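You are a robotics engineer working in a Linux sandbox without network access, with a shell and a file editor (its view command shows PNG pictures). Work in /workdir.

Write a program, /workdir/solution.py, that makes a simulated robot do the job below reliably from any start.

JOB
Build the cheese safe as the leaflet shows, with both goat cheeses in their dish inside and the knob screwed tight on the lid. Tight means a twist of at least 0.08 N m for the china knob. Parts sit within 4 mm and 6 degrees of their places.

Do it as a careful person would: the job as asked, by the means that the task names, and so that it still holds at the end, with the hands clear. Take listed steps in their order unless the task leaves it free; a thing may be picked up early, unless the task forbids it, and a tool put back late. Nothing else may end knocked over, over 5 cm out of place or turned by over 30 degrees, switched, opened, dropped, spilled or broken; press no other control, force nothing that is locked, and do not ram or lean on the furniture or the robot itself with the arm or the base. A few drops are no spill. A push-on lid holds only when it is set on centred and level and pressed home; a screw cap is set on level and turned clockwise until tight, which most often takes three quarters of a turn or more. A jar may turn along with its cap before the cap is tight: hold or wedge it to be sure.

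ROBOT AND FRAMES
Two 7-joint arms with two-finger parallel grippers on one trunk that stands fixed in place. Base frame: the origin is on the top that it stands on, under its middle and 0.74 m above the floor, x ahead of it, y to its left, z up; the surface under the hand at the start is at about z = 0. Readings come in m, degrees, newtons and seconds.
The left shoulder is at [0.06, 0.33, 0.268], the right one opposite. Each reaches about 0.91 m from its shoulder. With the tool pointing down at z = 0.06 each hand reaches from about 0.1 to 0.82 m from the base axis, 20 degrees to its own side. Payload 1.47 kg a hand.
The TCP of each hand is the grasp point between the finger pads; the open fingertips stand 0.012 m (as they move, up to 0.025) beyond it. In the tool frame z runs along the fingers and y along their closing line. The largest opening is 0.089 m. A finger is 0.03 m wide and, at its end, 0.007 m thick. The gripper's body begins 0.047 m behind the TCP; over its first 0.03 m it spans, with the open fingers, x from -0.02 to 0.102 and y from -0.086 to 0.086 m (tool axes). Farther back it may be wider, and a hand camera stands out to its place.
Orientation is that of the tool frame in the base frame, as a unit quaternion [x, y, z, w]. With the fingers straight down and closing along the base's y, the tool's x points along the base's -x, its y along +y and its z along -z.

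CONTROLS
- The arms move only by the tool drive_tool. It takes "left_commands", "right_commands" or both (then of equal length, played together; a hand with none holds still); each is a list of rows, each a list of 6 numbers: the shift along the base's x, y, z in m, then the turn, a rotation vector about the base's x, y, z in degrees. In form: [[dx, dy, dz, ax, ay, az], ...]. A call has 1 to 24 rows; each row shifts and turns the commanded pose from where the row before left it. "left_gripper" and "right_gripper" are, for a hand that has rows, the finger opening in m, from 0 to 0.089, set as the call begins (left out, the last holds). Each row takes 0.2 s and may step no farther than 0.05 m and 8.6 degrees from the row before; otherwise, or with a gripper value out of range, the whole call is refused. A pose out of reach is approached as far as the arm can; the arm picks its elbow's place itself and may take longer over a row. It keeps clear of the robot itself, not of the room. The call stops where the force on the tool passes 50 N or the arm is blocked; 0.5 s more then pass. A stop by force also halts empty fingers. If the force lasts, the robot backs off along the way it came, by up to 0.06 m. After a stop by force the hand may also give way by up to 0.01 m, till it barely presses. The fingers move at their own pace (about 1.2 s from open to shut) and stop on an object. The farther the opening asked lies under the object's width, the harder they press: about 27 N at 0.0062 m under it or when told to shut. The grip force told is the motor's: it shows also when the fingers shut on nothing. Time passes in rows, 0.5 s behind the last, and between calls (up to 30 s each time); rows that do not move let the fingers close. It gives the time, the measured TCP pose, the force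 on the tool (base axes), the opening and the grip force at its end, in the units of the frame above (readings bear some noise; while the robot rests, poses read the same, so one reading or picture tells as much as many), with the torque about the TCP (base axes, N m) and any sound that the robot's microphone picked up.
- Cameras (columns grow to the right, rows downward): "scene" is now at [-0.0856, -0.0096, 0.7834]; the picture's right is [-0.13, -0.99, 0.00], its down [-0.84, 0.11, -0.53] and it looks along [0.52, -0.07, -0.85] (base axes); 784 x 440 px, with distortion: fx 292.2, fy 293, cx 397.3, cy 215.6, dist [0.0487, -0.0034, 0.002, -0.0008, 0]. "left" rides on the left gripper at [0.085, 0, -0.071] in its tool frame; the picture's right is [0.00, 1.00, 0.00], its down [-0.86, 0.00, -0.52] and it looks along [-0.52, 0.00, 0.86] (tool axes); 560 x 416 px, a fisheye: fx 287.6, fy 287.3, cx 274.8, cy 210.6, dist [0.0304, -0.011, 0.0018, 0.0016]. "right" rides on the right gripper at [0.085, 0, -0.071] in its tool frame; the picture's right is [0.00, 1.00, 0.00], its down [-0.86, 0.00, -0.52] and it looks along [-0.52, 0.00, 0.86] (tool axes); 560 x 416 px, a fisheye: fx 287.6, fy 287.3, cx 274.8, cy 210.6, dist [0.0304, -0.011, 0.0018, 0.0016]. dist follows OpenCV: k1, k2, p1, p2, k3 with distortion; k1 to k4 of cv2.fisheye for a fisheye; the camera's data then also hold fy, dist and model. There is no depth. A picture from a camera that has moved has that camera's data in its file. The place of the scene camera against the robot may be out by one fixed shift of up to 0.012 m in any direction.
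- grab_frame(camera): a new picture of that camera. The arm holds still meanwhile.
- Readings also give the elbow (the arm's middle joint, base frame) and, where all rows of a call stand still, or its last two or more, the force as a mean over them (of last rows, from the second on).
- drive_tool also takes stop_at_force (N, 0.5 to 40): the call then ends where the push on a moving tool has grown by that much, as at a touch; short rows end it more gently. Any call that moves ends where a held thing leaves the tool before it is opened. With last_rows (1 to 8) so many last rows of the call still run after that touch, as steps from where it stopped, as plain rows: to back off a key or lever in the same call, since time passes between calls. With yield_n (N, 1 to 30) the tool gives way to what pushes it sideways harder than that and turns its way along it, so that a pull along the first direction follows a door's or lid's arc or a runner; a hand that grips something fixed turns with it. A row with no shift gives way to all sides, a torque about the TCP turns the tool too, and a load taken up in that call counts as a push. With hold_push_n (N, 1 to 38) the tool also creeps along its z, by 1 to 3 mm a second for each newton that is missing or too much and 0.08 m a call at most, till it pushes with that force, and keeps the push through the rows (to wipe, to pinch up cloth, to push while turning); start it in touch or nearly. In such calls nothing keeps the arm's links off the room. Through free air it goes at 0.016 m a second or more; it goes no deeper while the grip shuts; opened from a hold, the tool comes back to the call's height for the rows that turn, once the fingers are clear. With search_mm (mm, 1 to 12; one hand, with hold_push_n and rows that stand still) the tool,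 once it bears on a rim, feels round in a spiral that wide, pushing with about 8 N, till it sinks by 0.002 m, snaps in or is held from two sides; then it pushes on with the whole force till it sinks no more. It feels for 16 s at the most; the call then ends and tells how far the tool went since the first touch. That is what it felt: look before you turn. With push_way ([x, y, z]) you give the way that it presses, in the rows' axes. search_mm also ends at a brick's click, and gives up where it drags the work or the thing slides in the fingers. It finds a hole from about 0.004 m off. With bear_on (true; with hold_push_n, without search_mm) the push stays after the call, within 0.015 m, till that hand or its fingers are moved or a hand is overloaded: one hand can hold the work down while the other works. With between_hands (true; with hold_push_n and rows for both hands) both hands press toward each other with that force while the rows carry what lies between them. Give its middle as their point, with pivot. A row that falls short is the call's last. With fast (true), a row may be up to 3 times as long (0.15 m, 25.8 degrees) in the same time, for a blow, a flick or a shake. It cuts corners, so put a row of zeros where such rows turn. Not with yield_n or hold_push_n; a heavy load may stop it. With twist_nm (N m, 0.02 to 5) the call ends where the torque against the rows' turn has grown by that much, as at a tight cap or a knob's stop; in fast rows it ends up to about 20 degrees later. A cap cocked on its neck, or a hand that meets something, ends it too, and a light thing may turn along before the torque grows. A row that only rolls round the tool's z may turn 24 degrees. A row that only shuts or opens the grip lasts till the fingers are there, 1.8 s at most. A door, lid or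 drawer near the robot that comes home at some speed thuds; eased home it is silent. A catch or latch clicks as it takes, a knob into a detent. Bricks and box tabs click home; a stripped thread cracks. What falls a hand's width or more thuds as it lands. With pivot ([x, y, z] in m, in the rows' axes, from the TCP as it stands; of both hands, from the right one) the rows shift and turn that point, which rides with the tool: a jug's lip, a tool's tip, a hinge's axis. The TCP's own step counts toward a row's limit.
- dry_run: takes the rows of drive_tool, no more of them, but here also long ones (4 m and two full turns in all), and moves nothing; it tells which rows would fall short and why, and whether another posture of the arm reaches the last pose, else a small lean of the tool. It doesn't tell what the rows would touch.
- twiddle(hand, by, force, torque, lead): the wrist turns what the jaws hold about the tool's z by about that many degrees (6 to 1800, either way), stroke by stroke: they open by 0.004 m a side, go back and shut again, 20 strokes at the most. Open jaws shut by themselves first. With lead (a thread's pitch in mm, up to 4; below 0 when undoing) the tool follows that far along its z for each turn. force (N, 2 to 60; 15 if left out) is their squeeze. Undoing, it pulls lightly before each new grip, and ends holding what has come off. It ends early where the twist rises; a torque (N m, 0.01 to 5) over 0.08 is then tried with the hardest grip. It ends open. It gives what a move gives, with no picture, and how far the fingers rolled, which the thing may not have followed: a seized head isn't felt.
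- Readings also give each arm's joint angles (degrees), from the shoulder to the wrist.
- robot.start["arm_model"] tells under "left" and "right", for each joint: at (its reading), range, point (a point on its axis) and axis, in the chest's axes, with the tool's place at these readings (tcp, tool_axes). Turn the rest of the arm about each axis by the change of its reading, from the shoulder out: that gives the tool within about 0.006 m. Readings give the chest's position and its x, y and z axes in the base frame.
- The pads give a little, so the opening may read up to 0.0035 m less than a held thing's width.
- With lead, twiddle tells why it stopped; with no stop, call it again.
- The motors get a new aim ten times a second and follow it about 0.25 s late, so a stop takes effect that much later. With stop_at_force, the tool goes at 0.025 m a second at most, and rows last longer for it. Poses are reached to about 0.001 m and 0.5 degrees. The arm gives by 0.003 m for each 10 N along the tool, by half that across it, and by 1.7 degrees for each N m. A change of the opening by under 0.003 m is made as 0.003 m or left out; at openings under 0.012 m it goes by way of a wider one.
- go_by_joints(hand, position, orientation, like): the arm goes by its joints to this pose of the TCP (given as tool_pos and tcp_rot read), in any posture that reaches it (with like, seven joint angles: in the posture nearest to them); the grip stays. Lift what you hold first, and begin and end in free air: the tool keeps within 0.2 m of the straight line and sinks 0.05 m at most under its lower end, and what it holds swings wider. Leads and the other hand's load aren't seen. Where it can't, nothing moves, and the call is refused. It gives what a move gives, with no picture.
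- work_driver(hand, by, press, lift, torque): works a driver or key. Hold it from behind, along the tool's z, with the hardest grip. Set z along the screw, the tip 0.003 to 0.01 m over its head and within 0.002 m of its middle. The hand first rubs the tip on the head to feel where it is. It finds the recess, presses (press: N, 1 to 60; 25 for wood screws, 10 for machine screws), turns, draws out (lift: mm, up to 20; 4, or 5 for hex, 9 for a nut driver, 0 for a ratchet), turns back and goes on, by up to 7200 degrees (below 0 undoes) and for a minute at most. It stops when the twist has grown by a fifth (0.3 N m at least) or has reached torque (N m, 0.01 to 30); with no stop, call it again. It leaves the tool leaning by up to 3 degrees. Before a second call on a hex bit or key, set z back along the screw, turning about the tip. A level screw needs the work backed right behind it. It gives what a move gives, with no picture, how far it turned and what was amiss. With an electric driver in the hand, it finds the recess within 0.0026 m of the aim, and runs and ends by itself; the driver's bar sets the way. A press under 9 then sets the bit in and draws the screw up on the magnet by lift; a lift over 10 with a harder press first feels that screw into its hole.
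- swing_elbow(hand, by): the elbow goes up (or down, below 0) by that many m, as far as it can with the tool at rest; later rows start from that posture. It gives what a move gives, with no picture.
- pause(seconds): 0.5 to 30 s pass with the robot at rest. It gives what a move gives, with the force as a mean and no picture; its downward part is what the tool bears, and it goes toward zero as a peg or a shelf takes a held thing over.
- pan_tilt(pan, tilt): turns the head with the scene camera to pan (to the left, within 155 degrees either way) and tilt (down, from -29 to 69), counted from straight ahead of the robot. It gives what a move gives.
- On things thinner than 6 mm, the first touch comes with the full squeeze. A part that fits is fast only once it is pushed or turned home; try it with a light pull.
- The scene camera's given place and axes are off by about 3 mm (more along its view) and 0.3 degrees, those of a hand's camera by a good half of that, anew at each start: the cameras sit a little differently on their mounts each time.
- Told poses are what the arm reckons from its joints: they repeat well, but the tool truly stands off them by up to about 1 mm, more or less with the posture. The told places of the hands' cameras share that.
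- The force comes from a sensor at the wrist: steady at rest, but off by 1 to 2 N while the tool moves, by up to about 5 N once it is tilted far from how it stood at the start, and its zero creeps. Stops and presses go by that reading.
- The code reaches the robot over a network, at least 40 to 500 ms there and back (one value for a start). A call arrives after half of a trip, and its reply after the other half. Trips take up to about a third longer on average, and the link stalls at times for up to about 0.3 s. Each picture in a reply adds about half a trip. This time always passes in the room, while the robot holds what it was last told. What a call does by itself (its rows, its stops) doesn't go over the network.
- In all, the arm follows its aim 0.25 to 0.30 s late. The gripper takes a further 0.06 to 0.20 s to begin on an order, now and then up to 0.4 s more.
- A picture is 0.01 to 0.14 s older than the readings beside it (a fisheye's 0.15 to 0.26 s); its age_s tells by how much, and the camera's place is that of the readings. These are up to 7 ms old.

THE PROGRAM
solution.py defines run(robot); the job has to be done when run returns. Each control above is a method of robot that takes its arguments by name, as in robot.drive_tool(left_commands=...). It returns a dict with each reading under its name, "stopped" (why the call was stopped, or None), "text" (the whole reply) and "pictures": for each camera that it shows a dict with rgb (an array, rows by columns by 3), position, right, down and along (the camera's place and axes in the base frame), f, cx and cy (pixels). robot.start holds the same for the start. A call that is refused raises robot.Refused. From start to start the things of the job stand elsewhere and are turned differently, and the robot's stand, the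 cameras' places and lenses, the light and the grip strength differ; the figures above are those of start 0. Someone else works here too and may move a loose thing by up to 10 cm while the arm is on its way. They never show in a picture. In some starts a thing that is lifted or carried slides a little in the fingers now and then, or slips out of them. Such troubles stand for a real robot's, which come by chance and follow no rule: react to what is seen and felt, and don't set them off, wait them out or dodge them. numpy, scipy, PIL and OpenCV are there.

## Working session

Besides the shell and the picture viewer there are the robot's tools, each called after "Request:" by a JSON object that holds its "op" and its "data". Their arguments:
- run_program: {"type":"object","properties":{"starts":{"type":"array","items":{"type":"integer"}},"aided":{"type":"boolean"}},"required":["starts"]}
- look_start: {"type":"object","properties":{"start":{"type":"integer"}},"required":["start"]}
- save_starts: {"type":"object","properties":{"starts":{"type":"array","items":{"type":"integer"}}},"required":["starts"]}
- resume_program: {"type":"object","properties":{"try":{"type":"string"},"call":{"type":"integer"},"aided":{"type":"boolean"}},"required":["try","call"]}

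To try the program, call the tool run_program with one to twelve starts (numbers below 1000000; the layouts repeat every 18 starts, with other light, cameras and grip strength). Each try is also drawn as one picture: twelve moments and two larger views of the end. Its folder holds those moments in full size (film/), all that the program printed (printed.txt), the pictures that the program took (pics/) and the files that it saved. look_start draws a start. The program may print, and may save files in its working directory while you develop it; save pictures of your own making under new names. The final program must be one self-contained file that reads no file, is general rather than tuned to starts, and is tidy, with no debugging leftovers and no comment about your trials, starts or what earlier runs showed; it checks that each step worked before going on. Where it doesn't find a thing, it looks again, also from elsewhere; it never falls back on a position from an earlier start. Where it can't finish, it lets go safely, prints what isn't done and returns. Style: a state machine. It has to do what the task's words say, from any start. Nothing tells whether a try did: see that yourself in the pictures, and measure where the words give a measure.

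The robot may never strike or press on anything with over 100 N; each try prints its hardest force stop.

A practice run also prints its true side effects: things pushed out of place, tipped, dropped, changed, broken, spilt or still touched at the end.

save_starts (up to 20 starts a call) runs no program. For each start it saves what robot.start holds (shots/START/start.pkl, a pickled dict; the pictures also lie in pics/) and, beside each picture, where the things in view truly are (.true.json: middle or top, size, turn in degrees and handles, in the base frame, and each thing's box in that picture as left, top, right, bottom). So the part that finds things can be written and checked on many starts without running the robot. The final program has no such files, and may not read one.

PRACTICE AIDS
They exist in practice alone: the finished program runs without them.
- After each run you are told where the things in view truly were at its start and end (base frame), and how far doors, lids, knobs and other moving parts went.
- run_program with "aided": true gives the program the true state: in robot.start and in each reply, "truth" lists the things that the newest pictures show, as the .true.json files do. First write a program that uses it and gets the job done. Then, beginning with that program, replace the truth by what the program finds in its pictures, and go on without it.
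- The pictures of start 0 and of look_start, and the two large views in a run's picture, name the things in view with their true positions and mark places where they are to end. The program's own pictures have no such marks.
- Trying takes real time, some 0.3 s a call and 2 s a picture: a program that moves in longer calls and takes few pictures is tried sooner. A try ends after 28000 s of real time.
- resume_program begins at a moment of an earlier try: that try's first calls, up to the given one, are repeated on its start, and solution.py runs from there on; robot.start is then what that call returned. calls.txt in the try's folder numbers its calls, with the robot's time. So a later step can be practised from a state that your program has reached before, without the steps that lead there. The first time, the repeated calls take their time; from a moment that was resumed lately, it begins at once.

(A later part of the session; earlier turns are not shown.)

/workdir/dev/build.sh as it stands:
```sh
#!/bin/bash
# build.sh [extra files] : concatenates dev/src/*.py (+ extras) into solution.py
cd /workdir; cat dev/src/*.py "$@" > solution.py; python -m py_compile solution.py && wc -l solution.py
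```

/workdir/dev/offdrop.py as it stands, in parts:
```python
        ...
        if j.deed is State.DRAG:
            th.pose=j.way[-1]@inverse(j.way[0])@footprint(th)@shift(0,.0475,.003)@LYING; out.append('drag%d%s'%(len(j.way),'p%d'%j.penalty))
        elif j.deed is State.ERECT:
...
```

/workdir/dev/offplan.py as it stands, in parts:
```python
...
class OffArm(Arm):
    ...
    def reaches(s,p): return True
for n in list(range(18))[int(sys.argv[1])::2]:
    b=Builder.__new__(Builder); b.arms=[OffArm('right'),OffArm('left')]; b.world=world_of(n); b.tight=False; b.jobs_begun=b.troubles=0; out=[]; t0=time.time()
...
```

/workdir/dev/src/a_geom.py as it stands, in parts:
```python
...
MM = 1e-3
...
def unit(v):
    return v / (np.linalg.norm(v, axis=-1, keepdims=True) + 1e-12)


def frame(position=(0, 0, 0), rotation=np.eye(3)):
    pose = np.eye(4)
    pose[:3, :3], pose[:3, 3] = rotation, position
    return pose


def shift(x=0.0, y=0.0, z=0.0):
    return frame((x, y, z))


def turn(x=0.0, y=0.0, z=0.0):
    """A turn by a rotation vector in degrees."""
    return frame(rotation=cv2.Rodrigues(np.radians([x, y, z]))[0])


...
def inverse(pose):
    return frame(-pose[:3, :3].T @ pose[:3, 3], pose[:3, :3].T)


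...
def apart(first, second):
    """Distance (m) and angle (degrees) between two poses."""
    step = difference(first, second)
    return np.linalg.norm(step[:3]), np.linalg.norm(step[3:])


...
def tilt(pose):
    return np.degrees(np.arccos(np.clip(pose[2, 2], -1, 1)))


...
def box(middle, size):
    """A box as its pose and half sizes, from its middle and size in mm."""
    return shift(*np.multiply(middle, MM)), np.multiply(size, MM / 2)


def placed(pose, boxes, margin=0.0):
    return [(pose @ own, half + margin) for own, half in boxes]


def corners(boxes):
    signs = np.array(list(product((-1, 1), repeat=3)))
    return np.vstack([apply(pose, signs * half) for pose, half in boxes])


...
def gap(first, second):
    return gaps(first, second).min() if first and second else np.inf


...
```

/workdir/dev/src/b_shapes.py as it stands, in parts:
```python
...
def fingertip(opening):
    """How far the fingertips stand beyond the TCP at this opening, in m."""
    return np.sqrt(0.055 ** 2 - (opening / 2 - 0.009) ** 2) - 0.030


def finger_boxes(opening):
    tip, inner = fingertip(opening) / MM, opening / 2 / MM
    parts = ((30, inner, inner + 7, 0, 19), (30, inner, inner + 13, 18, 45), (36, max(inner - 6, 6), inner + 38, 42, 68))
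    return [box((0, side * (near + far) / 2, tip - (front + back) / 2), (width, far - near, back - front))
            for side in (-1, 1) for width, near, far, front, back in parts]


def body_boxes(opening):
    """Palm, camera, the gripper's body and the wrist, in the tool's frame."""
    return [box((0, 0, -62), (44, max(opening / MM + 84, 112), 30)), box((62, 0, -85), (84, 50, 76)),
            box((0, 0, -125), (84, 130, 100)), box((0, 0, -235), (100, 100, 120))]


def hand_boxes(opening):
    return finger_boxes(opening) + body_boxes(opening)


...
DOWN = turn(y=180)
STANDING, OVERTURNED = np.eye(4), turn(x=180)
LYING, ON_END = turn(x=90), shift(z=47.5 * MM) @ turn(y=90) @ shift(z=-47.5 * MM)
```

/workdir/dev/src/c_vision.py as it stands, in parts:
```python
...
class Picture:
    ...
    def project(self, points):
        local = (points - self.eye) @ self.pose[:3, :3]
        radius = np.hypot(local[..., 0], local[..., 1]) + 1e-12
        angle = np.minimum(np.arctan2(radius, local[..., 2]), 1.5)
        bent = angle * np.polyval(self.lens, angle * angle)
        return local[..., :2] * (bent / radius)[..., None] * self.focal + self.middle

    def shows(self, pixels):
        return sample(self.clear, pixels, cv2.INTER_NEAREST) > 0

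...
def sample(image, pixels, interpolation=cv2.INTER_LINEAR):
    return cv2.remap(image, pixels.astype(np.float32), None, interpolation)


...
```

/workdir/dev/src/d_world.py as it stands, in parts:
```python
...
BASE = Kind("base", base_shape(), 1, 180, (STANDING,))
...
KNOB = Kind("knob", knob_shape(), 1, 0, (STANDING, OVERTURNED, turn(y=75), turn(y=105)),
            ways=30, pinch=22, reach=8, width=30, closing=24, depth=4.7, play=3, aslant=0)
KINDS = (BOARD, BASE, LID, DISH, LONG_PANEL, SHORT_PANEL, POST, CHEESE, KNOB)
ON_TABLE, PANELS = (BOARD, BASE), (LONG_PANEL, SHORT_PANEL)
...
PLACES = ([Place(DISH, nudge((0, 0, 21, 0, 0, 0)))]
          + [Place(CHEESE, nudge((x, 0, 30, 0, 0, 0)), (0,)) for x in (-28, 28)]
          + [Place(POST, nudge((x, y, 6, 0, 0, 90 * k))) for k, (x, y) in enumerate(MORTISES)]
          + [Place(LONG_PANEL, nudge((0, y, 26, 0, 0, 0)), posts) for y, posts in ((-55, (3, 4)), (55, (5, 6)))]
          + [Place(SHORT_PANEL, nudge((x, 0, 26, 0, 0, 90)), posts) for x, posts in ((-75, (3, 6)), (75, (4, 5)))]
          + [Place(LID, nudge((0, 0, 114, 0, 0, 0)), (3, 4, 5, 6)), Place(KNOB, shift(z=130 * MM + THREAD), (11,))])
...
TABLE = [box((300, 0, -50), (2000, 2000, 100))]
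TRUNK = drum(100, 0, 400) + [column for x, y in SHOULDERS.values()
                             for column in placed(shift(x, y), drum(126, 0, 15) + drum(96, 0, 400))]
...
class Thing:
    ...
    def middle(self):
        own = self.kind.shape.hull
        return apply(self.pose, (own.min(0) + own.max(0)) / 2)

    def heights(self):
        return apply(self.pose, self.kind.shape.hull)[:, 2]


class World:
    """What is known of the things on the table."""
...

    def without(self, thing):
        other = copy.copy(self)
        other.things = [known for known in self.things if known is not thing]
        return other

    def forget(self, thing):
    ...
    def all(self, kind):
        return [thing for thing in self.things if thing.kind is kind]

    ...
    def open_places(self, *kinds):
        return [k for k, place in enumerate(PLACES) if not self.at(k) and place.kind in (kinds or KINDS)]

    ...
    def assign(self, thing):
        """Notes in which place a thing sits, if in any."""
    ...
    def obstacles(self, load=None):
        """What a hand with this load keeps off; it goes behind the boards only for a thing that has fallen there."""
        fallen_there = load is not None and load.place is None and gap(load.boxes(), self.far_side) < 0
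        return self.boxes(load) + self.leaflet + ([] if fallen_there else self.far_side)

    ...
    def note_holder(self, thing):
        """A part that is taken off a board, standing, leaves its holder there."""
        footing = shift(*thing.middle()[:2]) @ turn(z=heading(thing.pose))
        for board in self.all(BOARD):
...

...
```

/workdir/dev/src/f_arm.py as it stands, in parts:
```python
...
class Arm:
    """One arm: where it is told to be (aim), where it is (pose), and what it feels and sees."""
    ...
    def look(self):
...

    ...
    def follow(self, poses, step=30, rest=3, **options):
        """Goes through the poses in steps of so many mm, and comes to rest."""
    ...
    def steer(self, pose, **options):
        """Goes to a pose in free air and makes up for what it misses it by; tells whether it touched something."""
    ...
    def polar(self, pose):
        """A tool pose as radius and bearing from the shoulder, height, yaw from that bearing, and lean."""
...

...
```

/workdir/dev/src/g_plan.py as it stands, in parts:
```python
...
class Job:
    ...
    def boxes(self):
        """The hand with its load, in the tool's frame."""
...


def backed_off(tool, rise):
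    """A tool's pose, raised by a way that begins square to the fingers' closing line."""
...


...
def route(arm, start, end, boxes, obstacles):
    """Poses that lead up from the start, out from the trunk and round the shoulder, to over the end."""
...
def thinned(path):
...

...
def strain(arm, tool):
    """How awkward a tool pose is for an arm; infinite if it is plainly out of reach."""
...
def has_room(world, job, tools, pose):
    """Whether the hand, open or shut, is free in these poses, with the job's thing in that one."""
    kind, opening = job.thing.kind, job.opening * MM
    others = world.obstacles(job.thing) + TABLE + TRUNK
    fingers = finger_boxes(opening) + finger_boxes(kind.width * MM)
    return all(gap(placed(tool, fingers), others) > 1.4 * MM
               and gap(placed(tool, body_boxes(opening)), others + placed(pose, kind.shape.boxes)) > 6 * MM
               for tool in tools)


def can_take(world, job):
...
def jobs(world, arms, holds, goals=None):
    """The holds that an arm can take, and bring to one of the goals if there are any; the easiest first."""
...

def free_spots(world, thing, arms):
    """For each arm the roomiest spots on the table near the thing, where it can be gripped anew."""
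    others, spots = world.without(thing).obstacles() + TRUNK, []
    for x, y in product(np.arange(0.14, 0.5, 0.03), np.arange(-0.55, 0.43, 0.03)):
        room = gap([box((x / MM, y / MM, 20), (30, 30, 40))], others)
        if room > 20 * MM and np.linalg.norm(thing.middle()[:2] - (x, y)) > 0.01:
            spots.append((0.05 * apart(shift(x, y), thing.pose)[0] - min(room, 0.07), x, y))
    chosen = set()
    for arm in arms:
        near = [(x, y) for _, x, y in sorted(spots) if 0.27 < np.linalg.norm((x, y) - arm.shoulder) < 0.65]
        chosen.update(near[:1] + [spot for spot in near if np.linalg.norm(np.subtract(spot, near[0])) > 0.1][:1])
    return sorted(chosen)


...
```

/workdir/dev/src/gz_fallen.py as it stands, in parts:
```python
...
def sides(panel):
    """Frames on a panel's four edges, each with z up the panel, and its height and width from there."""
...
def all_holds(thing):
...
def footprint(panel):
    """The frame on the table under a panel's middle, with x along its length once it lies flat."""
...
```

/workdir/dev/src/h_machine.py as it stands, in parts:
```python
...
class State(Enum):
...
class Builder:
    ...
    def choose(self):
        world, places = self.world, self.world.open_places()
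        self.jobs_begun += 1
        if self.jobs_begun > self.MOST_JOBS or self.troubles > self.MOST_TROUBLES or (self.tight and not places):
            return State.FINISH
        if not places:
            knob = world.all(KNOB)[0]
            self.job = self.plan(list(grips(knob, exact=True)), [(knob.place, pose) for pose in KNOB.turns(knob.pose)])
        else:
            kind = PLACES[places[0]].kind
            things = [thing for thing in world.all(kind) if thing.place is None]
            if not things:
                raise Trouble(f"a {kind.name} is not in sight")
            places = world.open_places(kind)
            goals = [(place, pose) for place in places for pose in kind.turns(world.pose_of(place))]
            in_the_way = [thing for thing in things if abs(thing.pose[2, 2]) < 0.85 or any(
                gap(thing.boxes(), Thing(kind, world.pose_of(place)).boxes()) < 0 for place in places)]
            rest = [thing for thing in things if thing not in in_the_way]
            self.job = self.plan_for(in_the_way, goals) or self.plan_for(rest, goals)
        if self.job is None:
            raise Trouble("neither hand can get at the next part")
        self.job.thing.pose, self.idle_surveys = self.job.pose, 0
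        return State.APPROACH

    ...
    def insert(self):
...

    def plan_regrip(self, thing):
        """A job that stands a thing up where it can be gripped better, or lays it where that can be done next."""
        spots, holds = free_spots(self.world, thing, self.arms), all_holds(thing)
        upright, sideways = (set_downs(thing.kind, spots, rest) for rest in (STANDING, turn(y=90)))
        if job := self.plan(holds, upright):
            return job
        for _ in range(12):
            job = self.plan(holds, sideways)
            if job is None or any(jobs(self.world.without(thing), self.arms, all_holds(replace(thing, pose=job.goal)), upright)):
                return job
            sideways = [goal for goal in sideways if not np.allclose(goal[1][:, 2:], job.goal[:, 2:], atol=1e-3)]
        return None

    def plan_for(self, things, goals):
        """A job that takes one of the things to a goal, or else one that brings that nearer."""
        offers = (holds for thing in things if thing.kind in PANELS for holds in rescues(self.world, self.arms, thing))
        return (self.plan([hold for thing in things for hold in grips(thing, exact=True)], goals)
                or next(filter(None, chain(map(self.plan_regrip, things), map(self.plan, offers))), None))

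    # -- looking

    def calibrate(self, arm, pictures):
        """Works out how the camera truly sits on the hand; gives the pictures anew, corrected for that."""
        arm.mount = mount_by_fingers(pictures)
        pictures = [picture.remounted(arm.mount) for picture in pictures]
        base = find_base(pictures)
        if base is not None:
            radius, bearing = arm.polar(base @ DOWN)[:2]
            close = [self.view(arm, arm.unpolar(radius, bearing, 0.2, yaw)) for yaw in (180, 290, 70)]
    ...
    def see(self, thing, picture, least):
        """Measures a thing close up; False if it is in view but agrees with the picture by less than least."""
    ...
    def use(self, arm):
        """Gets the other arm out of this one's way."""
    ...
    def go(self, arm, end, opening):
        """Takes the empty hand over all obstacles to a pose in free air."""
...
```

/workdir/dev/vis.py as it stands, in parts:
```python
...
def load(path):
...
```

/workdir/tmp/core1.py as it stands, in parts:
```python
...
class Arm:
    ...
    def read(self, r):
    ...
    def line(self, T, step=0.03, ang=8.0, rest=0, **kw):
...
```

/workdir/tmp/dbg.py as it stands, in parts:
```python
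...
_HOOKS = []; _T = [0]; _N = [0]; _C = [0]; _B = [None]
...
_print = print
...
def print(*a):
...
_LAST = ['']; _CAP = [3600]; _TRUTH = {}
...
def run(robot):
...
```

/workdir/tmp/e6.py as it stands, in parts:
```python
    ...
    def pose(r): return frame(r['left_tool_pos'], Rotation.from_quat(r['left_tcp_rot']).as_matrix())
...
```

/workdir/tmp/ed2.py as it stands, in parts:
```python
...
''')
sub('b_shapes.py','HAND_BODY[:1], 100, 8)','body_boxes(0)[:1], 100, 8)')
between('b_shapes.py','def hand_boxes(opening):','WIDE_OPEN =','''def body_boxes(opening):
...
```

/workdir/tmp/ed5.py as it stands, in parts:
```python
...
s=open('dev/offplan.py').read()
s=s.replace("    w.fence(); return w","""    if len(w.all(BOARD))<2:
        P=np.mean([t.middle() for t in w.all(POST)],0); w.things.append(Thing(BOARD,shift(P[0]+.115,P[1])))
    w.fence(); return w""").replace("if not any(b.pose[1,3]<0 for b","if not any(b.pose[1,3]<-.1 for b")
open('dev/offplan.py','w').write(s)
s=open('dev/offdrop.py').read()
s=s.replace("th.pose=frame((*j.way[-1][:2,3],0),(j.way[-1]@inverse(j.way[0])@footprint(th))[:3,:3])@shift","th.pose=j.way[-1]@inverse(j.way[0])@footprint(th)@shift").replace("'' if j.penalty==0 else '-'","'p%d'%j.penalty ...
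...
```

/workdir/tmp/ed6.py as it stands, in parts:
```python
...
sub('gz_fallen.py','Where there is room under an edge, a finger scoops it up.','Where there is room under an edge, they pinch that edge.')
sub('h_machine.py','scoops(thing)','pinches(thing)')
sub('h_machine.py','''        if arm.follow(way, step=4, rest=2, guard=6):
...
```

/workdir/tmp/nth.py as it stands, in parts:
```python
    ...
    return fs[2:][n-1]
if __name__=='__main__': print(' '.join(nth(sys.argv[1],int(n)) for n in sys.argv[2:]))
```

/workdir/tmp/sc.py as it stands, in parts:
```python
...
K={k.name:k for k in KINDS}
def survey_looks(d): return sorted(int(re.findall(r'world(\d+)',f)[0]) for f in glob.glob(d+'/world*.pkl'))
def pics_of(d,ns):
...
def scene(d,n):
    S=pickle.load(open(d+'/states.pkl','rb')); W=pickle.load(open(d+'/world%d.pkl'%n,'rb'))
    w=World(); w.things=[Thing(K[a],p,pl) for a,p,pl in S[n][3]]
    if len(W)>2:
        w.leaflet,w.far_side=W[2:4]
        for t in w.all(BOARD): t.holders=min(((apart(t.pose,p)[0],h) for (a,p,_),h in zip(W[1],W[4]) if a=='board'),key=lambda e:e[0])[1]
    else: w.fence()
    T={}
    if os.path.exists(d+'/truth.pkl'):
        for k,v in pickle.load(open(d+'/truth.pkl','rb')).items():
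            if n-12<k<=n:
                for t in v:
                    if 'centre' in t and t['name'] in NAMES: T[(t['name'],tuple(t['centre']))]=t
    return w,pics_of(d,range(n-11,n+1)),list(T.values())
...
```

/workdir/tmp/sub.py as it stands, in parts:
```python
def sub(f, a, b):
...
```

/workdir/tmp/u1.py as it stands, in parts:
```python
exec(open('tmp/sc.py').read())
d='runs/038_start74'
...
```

View /workdir/tmp/m.png

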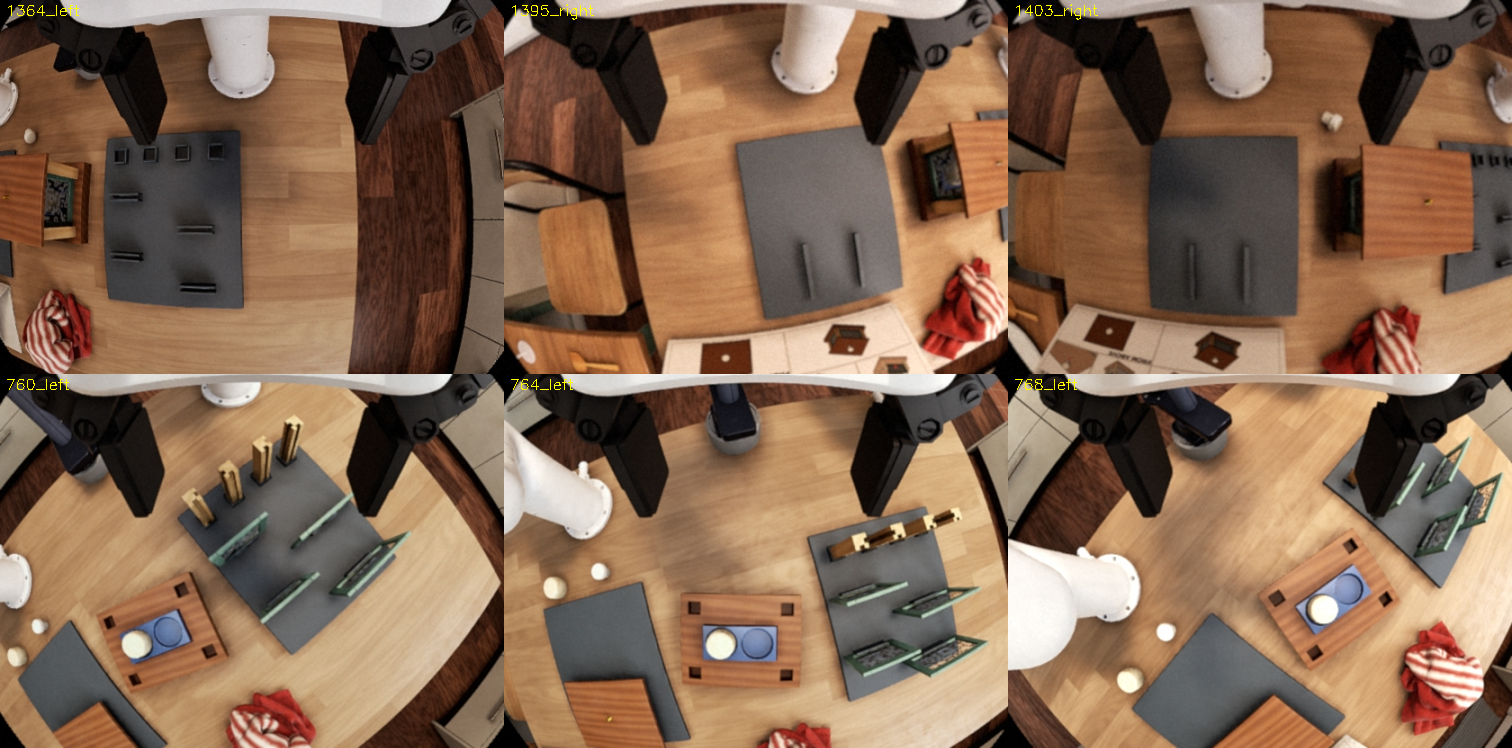

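```bash
cd /workdir; cat > tmp/x4.py <<'E'

def _experiment(b, robot):
    def choose():
        w = b.world; base = w.all(BASE)[0]; arm = b.arms[0]; b.use(arm)
        sides_ = [base.pose @ turn(z=90 * k) @ shift(y=(78, 98)[k % 2] * MM) for k in range(4)]
        k = int(np.argmin([s[0, 3] for s in sides_]))
        def side(): return base.pose @ turn(z=90 * k) @ shift(y=(78, 98)[k % 2] * MM)
        op = 30
        def tool(out, depth):
            ts = [side() @ shift(0, (op / 2 + out) * MM, (26 - depth) * MM + fingertip(op * MM)) @ turn(z=y) @ DOWN for y in (0, 180)]
            return min(ts, key=lambda t: strain(arm, t))
        for depth, out in ((2, 2), (5, 2), (9, 4), (14, 6), (19, 7), (24, 9)):
            b.go(arm, tool(30, -70), op); b.see(base, arm.look(), 0); before = side()
            arm.steer(tool(30, depth), step=10); t = tool(out, depth)
            arm.follow([t], step=2, guard=12); at = arm.pose; f = arm.force
            arm.follow([shift(*15 * MM * before[:3, 1]) @ arm.aim], step=5); arm.follow([tool(30, -70)], step=10)
            b.see(base, arm.look(), 0)
            p = (inverse(side()) @ at)[:3, 3] / MM
            _print('depth %.1f thick %.1f base moved %.1f' % (26 - p[2] + fingertip(arm.width) / MM, p[1] - arm.width / MM / 2, (inverse(before) @ side())[1, 3] / MM), f)
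        raise SystemExit
    b.choose = choose
_HOOKS.append(_experiment)
E
dev/build.sh tmp/dbg.py tmp/x4.py
```

```text
2059 solution.py
```

Request:
{"op": "run_program", "data": {"starts": [75], "aided": true}}

```text
start 75: the program ran to its end; ended at 309 s after 154 calls; force stops 0; side effects: none; picture: runs/039_start75/film.png
truly, at the start (base frame, m): cheese safe base middle [0.379, 0.034, 0.013], turned 35.0 degrees; grooved post middle [0.275, 0.44, 0.068], turned -90.0 degrees; grooved post middle [0.275, 0.38, 0.068], turned 0.0 degrees; grooved post middle [0.275, 0.32, 0.068], turned -90.0 degrees; grooved post middle [0.275, 0.26, 0.068], turned 0.0 degrees; long gauze panel middle [0.505, 0.405, 0.057], turned -90.0 degrees; long gauze panel middle [0.405, 0.405, 0.057], turned -90.0 degrees; short gauze panel middle [0.455, 0.275, 0.057], turned -90.0 degrees; short gauze panel middle [0.35, 0.275, 0.057], turned -90.0 degrees; blue stoneware dish middle [0.321, -0.147, 0.018], turned -14.0 degrees; goat cheese middle [0.302, -0.242, 0.027], turned 63.0 degrees; goat cheese middle [0.171, -0.267, 0.017], turned 36.0 degrees; cheese safe lid middle [0.47, -0.244, 0.036], turned -92.0 degrees; china knob middle [0.171, -0.083, 0.016], turned -132.0 degrees; panel board middle [0.39, 0.35, 0.015], turned -90.0 degrees; lid board middle [0.392, -0.242, 0.011], turned -92.0 degrees
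truly, at the end (base frame, m): cheese safe base middle [0.389, 0.041, 0.013], turned 36.0 degrees; grooved post middle [0.275, 0.44, 0.068], turned -90.0 degrees; grooved post middle [0.275, 0.38, 0.068], turned 0.0 degrees; grooved post middle [0.275, 0.32, 0.068], turned -90.0 degrees; grooved post middle [0.275, 0.26, 0.068], turned 0.0 degrees; long gauze panel middle [0.505, 0.405, 0.057], turned -90.0 degrees; long gauze panel middle [0.405, 0.405, 0.057], turned -90.0 degrees; short gauze panel middle [0.455, 0.275, 0.057], turned -90.0 degrees; short gauze panel middle [0.35, 0.275, 0.057], turned -90.0 degrees; blue stoneware dish middle [0.321, -0.147, 0.018], turned -14.0 degrees; goat cheese middle [0.302, -0.242, 0.027], turned 63.0 degrees; goat cheese middle [0.171, -0.267, 0.017], turned 36.0 degrees; cheese safe lid middle [0.47, -0.244, 0.036], turned -92.0 degrees; china knob middle [0.171, -0.083, 0.016], turned -132.0 degrees; lid board middle [0.392, -0.242, 0.011], turned -92.0 degrees; small red t-shirt middle [0.661, 0.079, 0.032], its own corners (two of the hem, then the upper outer ends) [[0.576, 0.065, 0.002], [0.653, 0.083, 0.001], [0.709, -0.019, 0.001], [0.604, 0.153, 0.001]], the middle of its top edge [0.751, 0.052, 0.002], 21% lying open
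depth 0.8 thick 2.3 base moved -0.2 [-1.  -0.5  2.6]
depth 4.7 thick 3.1 base moved -0.4 [-1.7 -1.3  0.5]
depth 9.5 thick 5.4 base moved -0.3 [-2.6 -1.4  0.8]
depth 14.0 thick 9.6 base moved -1.8 [-3.  -1.5  1.3]
depth 19.2 thick 12.8 base moved -4.8 [-3.2 -2.5  1.4]
depth 24.1 thick 15.3 base moved -4.9 [-3.  -3.7  1.7]
t=309 TIME CAP
```

```bash
cd /workdir; cp -r dev/src dev/src_v5; cat tmp/sub.py; python - <<'E'
import sys; sys.path.insert(0,'tmp')
from sub import *
sub('b_shapes','''def body_boxes(opening):''','''def finger_hulls(opening):
    """The fingers with the room that they take up: on the outside they taper from the knuckle to the tip."""
    tip = shift(0, opening / 2 + 6.5 * MM, fingertip(opening))
    flank = placed(tip @ turn(x=31), [box((0, -3, -26), (30, 6, 52))])
    return finger_boxes(opening) + flank + placed(turn(z=180), flank)


def body_boxes(opening):''')
sub('b_shapes','return finger_boxes(opening) + body_boxes(opening)','return finger_hulls(opening) + body_boxes(opening)')
sub('g_plan','fingers = finger_boxes(opening) + finger_boxes(kind.width * MM)','fingers = finger_hulls(opening) + finger_boxes(kind.width * MM)')
E
python - <<'E'
exec(open('/workdir/dev/off.py').read())
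print(corners(finger_hulls(0.064)[6:7])*1000, fingertip(.064))
E
```

```text
def sub(f, a, b):
    p='/workdir/dev/src/'+f; s=open(p).read()
    assert s.count(a)==1, (f,a,s.count(a))
    open(p,'w').write(s.replace(a,b))
def between(f, a, b, new):
    p='/workdir/dev/src/'+f; s=open(p).read()
    i=s.index(a); j=s.index(b,i) if b else len(s)
    open(p,'w').write(s[:i]+new+s[j:])Traceback (most recent call last):
  File "<stdin>", line 3, in <module>
  File "/workdir/tmp/sub.py", line 2, in sub
    p='/workdir/dev/src/'+f; s=open(p).read()
                               ~~~~^^^
FileNotFoundError: [Errno 2] No such file or directory: '/workdir/dev/src/b_shapes'
Traceback (most recent call last):
  File "<stdin>", line 2, in <module>
NameError: name 'finger_hulls' is not defined. Did you mean: 'finger_boxes'?
```

```bash
cd /workdir; cat > tmp/sub.py <<'E'
import glob
def _p(f): return glob.glob('/workdir/dev/src/'+f+'*')[0]
def sub(f, a, b):
    p=_p(f); s=open(p).read()
    assert s.count(a)==1, (f,a,s.count(a))
    open(p,'w').write(s.replace(a,b))
def between(f, a, b, new):
    p=_p(f); s=open(p).read()
    i=s.index(a); j=s.index(b,i) if b else len(s)
    open(p,'w').write(s[:i]+new+s[j:])
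E
python - <<'E'
import sys; sys.path.insert(0,'tmp')
from sub import *
sub('b_shapes','''def body_boxes(opening):''','''def finger_hulls(opening):
    """The fingers with the room that they take up: on the outside they taper from the knuckle to the tip."""
    tip = shift(0, opening / 2 + 6.5 * MM, fingertip(opening))
    flank = placed(tip @ turn(x=31), [box((0, -3, -26), (30, 6, 52))])
    return finger_boxes(opening) + flank + placed(turn(z=180), flank)


def body_boxes(opening):''')
sub('b_shapes','return finger_boxes(opening) + body_boxes(opening)','return finger_hulls(opening) + body_boxes(opening)')
sub('g_plan','fingers = finger_boxes(opening) + finger_boxes(kind.width * MM)','fingers = finger_hulls(opening) + finger_boxes(kind.width * MM)')
E
python - <<'E'
exec(open('/workdir/dev/off.py').read())
print(corners(finger_hulls(0.064)[6:7])*1000, fingertip(.064))
E
export OMP_NUM_THREADS=1; (python dev/offplan.py 0 > tmp/o0.txt 2>&1 & python dev/offplan.py 1 > tmp/o1.txt 2>&1; wait); cat tmp/o0.txt tmp/o1.txt | sort -n
```

```text
[[-15.    60.14 -27.7 ]
 [-15.    33.36  16.87]
 [-15.    65.28 -24.61]
 [-15.    38.5   19.96]
 [ 15.    60.14 -27.7 ]
 [ 15.    33.36  16.87]
 [ 15.    65.28 -24.61]
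 [ 15.    38.5   19.96]] 0.019959983987187187
0 Dr Cr Cr Pr Pl Pr Pr Ll Ll Sr Sr Lr Kl 8s
1 Dr Cr Cr(25,29,y151)* Cr Pl Pl Pl(14,14,y200) Pl(14,14,y180) Ll Ll Sl Sl Lr Kl 17s
2 Dr Cr Cr(14,14,y193) Pl Pl Pl Pl Ll Ll Sl Sl Lr Kl 10s
3 Dr Cr Cl(29,29,y145) Pl Pl Pl Pl Ll Ll Sl Sl Lr Kr 13s
4 Dl Cr(14,14,y183) Cr(29,29,y181) Pl Pr Pl(14,14,y131) Pl(14,14,y197) Ll Ll Sl Sl Lr Kl 13s
5 Dr Cr Cr(25,0,y192) Pl Pl Pl Pl Ll Ll Sl Sl Lr Kl 10s
6 Dr Cr Cr(14,14,y165) Pl Pl Pl(14,14,y121) Pl(14,14,y193) Ll Ll Sr Sl Lr Kl 10s
7 Dr Cr Cr(29,29,y183) Pl Pr Pl(14,14,y176) Pl(14,14,y16) Ll Ll Sl Sl Lr Kr(29,29,y166)* Kr 12s
8 Dr Cr(25,0,y167) Cr(29,29,y184) Pl Pl Pl Pl Ll Ll Sl Sl Lr Kl 13s
9 Dl Cr Cr(14,14,y169) Pr Pr Pl(14,14,y131) Pl(14,14,y197) Ll Ll Sl Sl Lr Kl(29,29,y141)* Kl 14s
10 Dr Cr Cr Pl Pr Pl Pl(14,14,y281) Ll Ll Sr Sl Lr Kr(29,59,y200)* Kl(59,29,y187)* Kr 64s
11 Dr Cr Cr(14,14,y193) Pl Pl Pl Pl Ll Ll Sl Sl Lr Kl 10s
12 Dr Cr(47,29,y116) Cr(28,29,y162) Pl Pl Pr(14,14,y197) Pl(14,14,y181) Ll Ll Sl Sl Lr Kr(29,29,y151)* Kr 17s
13 Dr Cr Cr(15,29,y183) Pl Pl Pl Pl Ll Ll Sl Sl Lr Kr 10s
14 Dr Cr Cr(29,29,y166) Pl Pl(14,14,y159) Pl(14,14,y200) Pl(14,14,y180) Ll Ll Sl Sl Lr Kr 12s
15 Dr Cr Cr(14,14,y182) Pl Pl Pl(14,14,y199) Pl(14,14,y180) Ll Ll Sl Sl Lr Kr(29,29,y168)* Kr 12s
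16 Dr Cr Cr Pr Pl Pr Pl(14,14,y193) Ll Ll Sl Sr Lr Kl 8s
17 FAIL neither hand can get at the next part 1s
```

```bash
cd /workdir; python - <<'E'
import sys; sys.path.insert(0,'tmp')
from sub import *
sub('d_world','''    def without(self, thing):
        other = copy.copy(self)
        other.things = [known for known in self.things if known is not thing]
        return other
''','''    def without(self, *things):
        other = copy.copy(self)
        other.things = [known for known in self.things if known not in things]
        return other
''')
between('g_plan','def free_spots(',None,'''def free_spots(world, thing, arms, keep_off):
    """For each arm the roomiest spots on the table near the thing, where it can be gripped anew."""
    others, spots = world.without(thing).obstacles() + TRUNK + TABLE_ENDS + keep_off, []
    ample = max(np.abs(thing.kind.shape.hull[:, :2]).max() + 15 * MM, 70 * MM)
    for x, y in product(np.arange(0.14, 0.5, 0.03), np.arange(-0.55, 0.48, 0.03)):
        room = gap([box((x / MM, y / MM, 20), (30, 30, 40))], others)
        if room > 20 * MM and np.linalg.norm(thing.middle()[:2] - (x, y)) > 0.01:
            spots.append((0.05 * apart(shift(x, y), thing.pose)[0] - min(room, ample), x, y))
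    chosen = set()
    for arm in arms:
        own = [(x, y) for _, x, y in sorted(spots) if 0.27 < np.linalg.norm((x, y) - arm.shoulder) < 0.65]
        chosen.update(own[:1] + [spot for spot in own if np.linalg.norm(np.subtract(spot, own[0])) > 0.1][:1])
    return sorted(chosen)


def set_downs(kind, spots, rest):
    """The goals at which a thing rests like this on one of the spots."""
    rest = shift(*-Thing(kind, rest).middle()[:2], -Thing(kind, rest).heights().min()) @ rest
    spins = range(0, 360, kind.ways) if tilt(rest) > 1 else (0,)
    return [(None, shift(x, y) @ turn(z=yaw) @ rest @ turn(z=spin))
            for (x, y), yaw, spin in product(spots, range(0, 360, 30), spins)]


def blockers(world, arms, thing):
    """The loose things that bar the least barred hold on a thing; else all that stand round it."""
    room = {other: gap(other.boxes(), thing.boxes()) for other in world.things
            if other is not thing and other.place is None and other.kind not in ON_TABLE}
    close = sorted((other for other in room if room[other] < 0.1), key=room.get)
    bars = [[other for other in close if not can_take(world.without(*set(close) - {other}), job)]
            for job in islice(jobs(world.without(*close), arms, all_holds(thing)), 60)]
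    return min(filter(None, bars), key=len, default=close)


''')
sub('d_world','''TRUNK = drum''','''TABLE_ENDS = [box((300, y, 0), (2000, 100, 10)) for y in (-680, 590)]
TRUNK = drum''')
sub('h_machine','''            self.job = self.plan_for(in_the_way, goals) or self.plan_for(rest, goals)
''','''            self.job = self.plan_for(in_the_way, goals) or self.plan_for(rest, goals) or self.plan_room(things)
''')
sub('h_machine','''    def plan_regrip(self, thing):''','''    def plan_regrip(self, thing, keep_off=()):''')
sub('h_machine','''free_spots(self.world, thing, self.arms), all_holds(thing)''','''free_spots(self.world, thing, self.arms, list(keep_off)), all_holds(thing)''')
sub('h_machine','''    # -- looking
''','''    def plan_room(self, things):
        """A job that takes a loose thing out of the way to one of these."""
        return next(filter(None, (self.plan_regrip(other, thing.boxes(60 * MM)) for thing in things
                                  for other in blockers(self.world, self.arms, thing))), None)

    # -- looking
''')
E
cat > tmp/real.py <<'E'
# planner on real scenes: real.py run:look ...
import sys; args=sys.argv[1:]
src=open('dev/offplan.py').read(); exec(src[:src.index('for n in list(range(18))')])
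K={k.name:k for k in KINDS}
def real_world(d,n=None):
    import re
    n=n or max(int(re.findall(r'world(\d+)',f)[0]) for f in glob.glob(d+'/world*.pkl'))
    W=pickle.load(open(d+'/world%d.pkl'%n,'rb')); w=World(); w.things=[Thing(K[a],p,pl,h) for (a,p,pl),h in zip(W[1],W[4])]; w.leaflet,w.far_side=W[2:4]; return w
def play(w,done,most=9,verbose=False):
    b=Builder.__new__(Builder); b.arms=[OffArm('right'),OffArm('left')]; b.world=w; b.tight=False; b.jobs_begun=b.troubles=0; out=[]
    while not done() and len(out)<most:
        try: b.choose()
        except Trouble as e: out.append('FAIL'); break
        j=b.job; th=j.thing; lean=180-tilt(j.way[0]); w.note_holder(th)
        if j.deed is State.DRAG:
            th.pose=j.way[-1]@inverse(j.way[0])@footprint(th)@shift(0,.0475,.003)@LYING; out.append('drag%d%s'%(len(j.way),'p%d'%j.penalty))
        elif j.deed is State.ERECT:
            h=(j.way[-1]-j.way[0])[2,3]; own=next(o for o,tall,_ in sides(th) if abs(tall-h)<.001); th.pose=frame((*j.way[-1][:2,3],0),(j.way[-1]@DOWN)[:3,:3])@inverse(own); out.append('erect%d'%(h*1000))
        else:
            th.pose=j.goal
            if th.kind is KNOB and 60<tilt(th.pose)<120: th.pose=lying_knob(th)
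            w.assign(th)
            out.append(th.kind.name[:2]+j.arm.side[0].upper()+('pinch' if len(j.way)>1 else '')+'%d/%d'%(round(lean),round(180-tilt(j.goal@j.grip)))+('*t%d'%round(tilt(j.goal))+(str((th.middle()[:2]*1000).round().astype(int)) if verbose else '') if j.place is None else ''))
    return out
def lying_knob(th):
    R=turn(z=np.degrees(np.arctan2(th.pose[1,2],th.pose[0,2])))@turn(y=74); t=Thing(KNOB,R)
    return shift(*(th.middle()-t.middle())[:2],-t.heights().min())@R
if __name__=='__main__':
  for a in args:
    r,_,n=a.partition(':'); d=glob.glob('runs/'+r)[0]; w=real_world(d,int(n or 0)); first=w.open_places()[0]; k=PLACES[first].kind; t0=time.time()
    print(a,' '.join(play(w,lambda:not w.open_places(k),verbose=True)),'%.0fs'%(time.time()-t0),flush=True)
E
export OMP_NUM_THREADS=1; (python tmp/real.py 038_start69 038_start70 038_start71:18 038_start71 > tmp/o0.txt 2>&1 & python tmp/real.py 038_start73 038_start82 038_start84 > tmp/o1.txt 2>&1; wait); cat tmp/o0.txt tmp/o1.txt
```

```text
038_start69 liR0/0*t0[140 -10] diR0/0 3s
038_start70 knL1/15*t90[140 -10] knR14/60*t0[ 140 -160] knL0/0 12s
038_start71:18 liR0/0*t0[170 -40] diR0/0 3s
038_start71 shL0/0*t0[140  50] shLpinch0/0*t0[320 440] poL0/0*t90[470 440] poL30/60*t0[ 170 -100] poR0/0 21s
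038_start73 knL41/30*t0[140  50] knL0/0 4s
038_start82 loLpinch0/0*t0[410 440] shL0/0*t0[140  50] poL45/45*t0[140 170] poR15/15 15s
038_start84 shL0/0*t0[320 470] loLpinch0/0*t0[440 470] poL45/45*t0[140  50] poL0/0 15s
```

```bash
cd /workdir; cat > tmp/u2.py <<'E'
import sys; sys.argv=['x']
exec(open('tmp/real.py').read().split("if __name__=='__main__':")[0])
for d in ('runs/038_start70','runs/038_start73'):
    w=real_world(d); th=w.all(KNOB)[0]; print(th.middle()*1000,th.pose[:3,2]); arm=OffArm('right')
    H=all_holds(th); c=[h for h in H if strain(arm,h.way[0])<np.inf]; J=list(jobs(w,[arm],H)); print(len(H),len(c),len(J))
    for j in J[:6]: print('  ',arm.polar(j.way[0])*[1000,1,1000,1,1,1],j.penalty,strain(arm,j.way[0]),180-tilt(j.grip))
    spots=free_spots(w,th,[arm],[]); print(np.round(spots,2))
    for rest in (STANDING,turn(y=90)): print(len(list(islice(jobs(w,[arm],H,set_downs(KNOB,spots,rest)),20))))
E
python tmp/u2.py; grep unreach runs/038_start73/log.txt | tail -42 | awk 'NR%3==0' | cut -c1-170
cat > tmp/ortho.py <<'E'
exec(open('tmp/sc.py').read())
ims=[]
for d in sys.argv[1:]:
    pics=pics_of(d,[1,2,3,4,5,6,10,11,12,13,14,15]); xs,ys=np.arange(.8,-.2,-.003),np.arange(.85,-.9,-.003)
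    g=np.stack(np.broadcast_arrays(xs[:,None],ys,0.),-1); tot=np.zeros((*g.shape[:2],3)); W=np.zeros(g.shape[:2])+1e-9
    for p in pics:
        px=p.project(g); wt=p.shows(px)*np.maximum(unit(p.eye-g)[...,2],0)**8; tot+=sample(p.rgb,px)*wt[...,None]; W+=wt
    im=np.clip(tot/W[...,None],0,255).astype(np.uint8)[:,:,::-1].copy()
    for y in (-.7,-.6,-.5,.4,.5,.6): c=int((.85-y)/.003); cv2.line(im,(c,0),(c,340),(0,255,0),1); cv2.putText(im,'%.1f'%y,(c-14,12),0,.4,(0,255,255))
    for x in (0,-.1): r=int((.8-x)/.003); cv2.line(im,(0,r),(600,r),(0,255,0),1)
    ims.append(im)
cv2.imwrite('tmp/m.png',np.vstack([np.hstack(ims[i:i+2]) for i in range(0,len(ims),2)]))
E
python tmp/ortho.py runs/038_start72 runs/039_start75 runs/038_start69 runs/038_start70
```

```text
[ 168.72 -162.6    15.79] [0.59 0.76 0.27]
2016 331 0
[[ 0.14 -0.07]
 [ 0.23 -0.55]]
0
0
[  20.69 -233.5    15.22] [0.74 0.59 0.32]
2016 320 16
   [109.14 104.82  37.47 293.76   0.15  41.26] 1 4.690085731507565 30.0
   [118.56 107.87  39.62 101.76  28.18   5.85] 3 3.2474393132698456 74.99999999999999
   [117.17 111.18  38.93  98.44  28.18   5.85] 3 3.278803318728422 74.99999999999999
   [116.18 114.57  38.25  95.06  28.18   5.85] 3 3.3125539411399854 74.99999999999999
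   [116.18 114.57  38.25 275.06 -28.18  -5.85] 3 3.4202772179555994 75.0
   [117.17 111.18  38.93 278.44 -28.18  -5.85] 3 3.458673982971743 75.0
[[ 0.14 -0.07]
 [ 0.26 -0.52]]
20
20
   unreachable left 11 [555.  -92.9  38.  132.8  -0.   41.3] hort: row 10, 11 (row 10: the arm would meet the other arm; short by 0.152 m and 15.0 degrees; no 
   unreachable left 11 [546.6 -91.8  31.2 130.4   0.1  41.3] hort: row 9, 10, 11 (row 9: the arm would meet the other arm; short by 0.061 m and 6.0 degrees; no
   unreachable left 11 [553.5 -92.7  40.5 311.3  -0.1 -41.3] hort: row 10, 11 (row 10: the arm would meet the robot's body; short by 0.055 m and 5.0 degrees; n
   unreachable right 11 [109.1 104.8  37.5 293.8   0.1  41.3] short: row 10, 11 (row 10: the arm would meet the robot's body; short by 0.033 m and 12.0 degrees;
   unreachable right 11 [112.6 101.1  35.9 297.4   0.1  41.3] short: row 10, 11 (row 10: the arm would meet the robot's body; short by 0.028 m and 10.0 degrees;
   unreachable right 11 [117.7 111.1  39.8 282.4 -28.7 -19.6] short: row 10, 11 (row 10: the arm would meet the robot's body; short by 0.095 m and 31.0 degrees;
   unreachable right 11 [116.2 114.6  38.2 275.1 -28.2  -5.8] short: row 11 (row 11: the arm would meet the robot's body; short by 0.044 m and 0.0 degrees; no c
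   unreachable right 11 [118.6 107.9  39.6 281.8 -28.2  -5.8] short: row 11 (row 11: the arm would meet the robot's body; short by 0.038 m and 0.0 degrees; no c
   unreachable right 11 [109.1 104.8  37.5 293.8   0.1  41.3] short: row 10, 11 (row 10: the arm would meet the robot's body; short by 0.033 m and 12.0 degrees;
   unreachable left 11 [551.8 -94.4  39.8 127.8 -28.7 -19.6] hort: row 9, 10, 11 (row 9: the arm would meet the other arm; short by 0.154 m and 16.0 degrees; n
   unreachable left 11 [556.4 -95.   38.2 124.6 -28.2  -5.8] hort: row 9, 10, 11 (row 9: the arm would meet the robot's body; short by 0.026 m and 3.0 degrees;
   unreachable left 11 [552.4 -94.4  38.9 304.   28.2   5.8] hort: row 11 (row 11: the arm would meet the robot's body; short by 0.041 m and 0.0 degrees; no cl
   unreachable left 11 [552.7 -94.4  38.1 304.   28.2   5.8] hort: row 11 (row 11: the arm would meet the robot's body; short by 0.043 m and 0.0 degrees; no cl
   unreachable left 11 [550.  -92.3  35.9 130.8   0.1  41.3] hort: row 10, 11 (row 10: the arm would meet the other arm; short by 0.142 m and 14.0 degrees; no 
```

View /workdir/tmp/m.png

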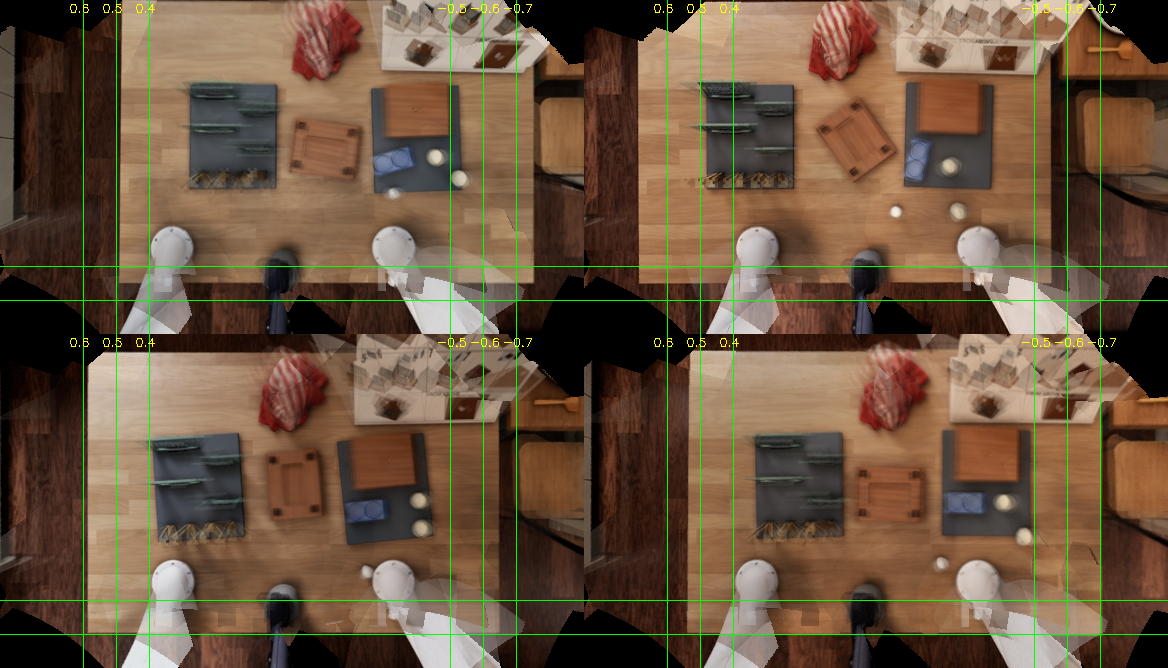

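```bash
cd /workdir
cat > tmp/x5.py <<'E'

def _experiment(b, robot):
    rng = np.random.default_rng(int(abs(sum(robot.start['left_joint angles'])) * 10)); out = []
    def survey():
        for arm in b.arms:
            b.use(arm); b.go(arm, shift(0.33, 0.1 * arm.outward, 0.3) @ turn(z=180) @ DOWN, 48); n = 0
            while n < 420:
                x, y = rng.uniform(-0.03, 0.24), rng.uniform(-0.52, 0.52)
                if y * arm.outward < -0.33: continue
                t = shift(x, y, 0.016) @ turn(z=rng.uniform(0, 360)) @ DOWN @ turn(y=rng.choice([0, 15, 30, 45, 60]) * rng.choice([-1, 1])) @ shift(z=-0.016)
                a = arm.polar(t); lean = 180 - tilt(t); wrist = np.linalg.norm(t[:2, 3] - 0.27 * t[:2, 2] - arm.shoulder)
                if abs(a[3] - 180) > 172 or not 0.15 < wrist < 0.78: continue
                g = gap(placed(t, hand_boxes(0.048)), TRUNK)
                if g < 0.002 or gap(placed(t, body_boxes(0.048)), TABLE) < 0.006 or (g > 0.09 and 0.25 < wrist < 0.7): continue
                there = thinned(route(arm, arm.aim, backed_off(t, 0.05), hand_boxes(0.048), []))
                ok = Arm.reaches.__wrapped__(arm, there + [t]); out.append((arm.side, t, ok, _LAST[0][:400])); n += 1
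        pickle.dump(out, open('reach.pkl', 'wb')); raise SystemExit
    b.survey = survey
_HOOKS.append(_experiment)
E
dev/build.sh tmp/dbg.py tmp/x5.py
```

```text
2080 solution.py
```

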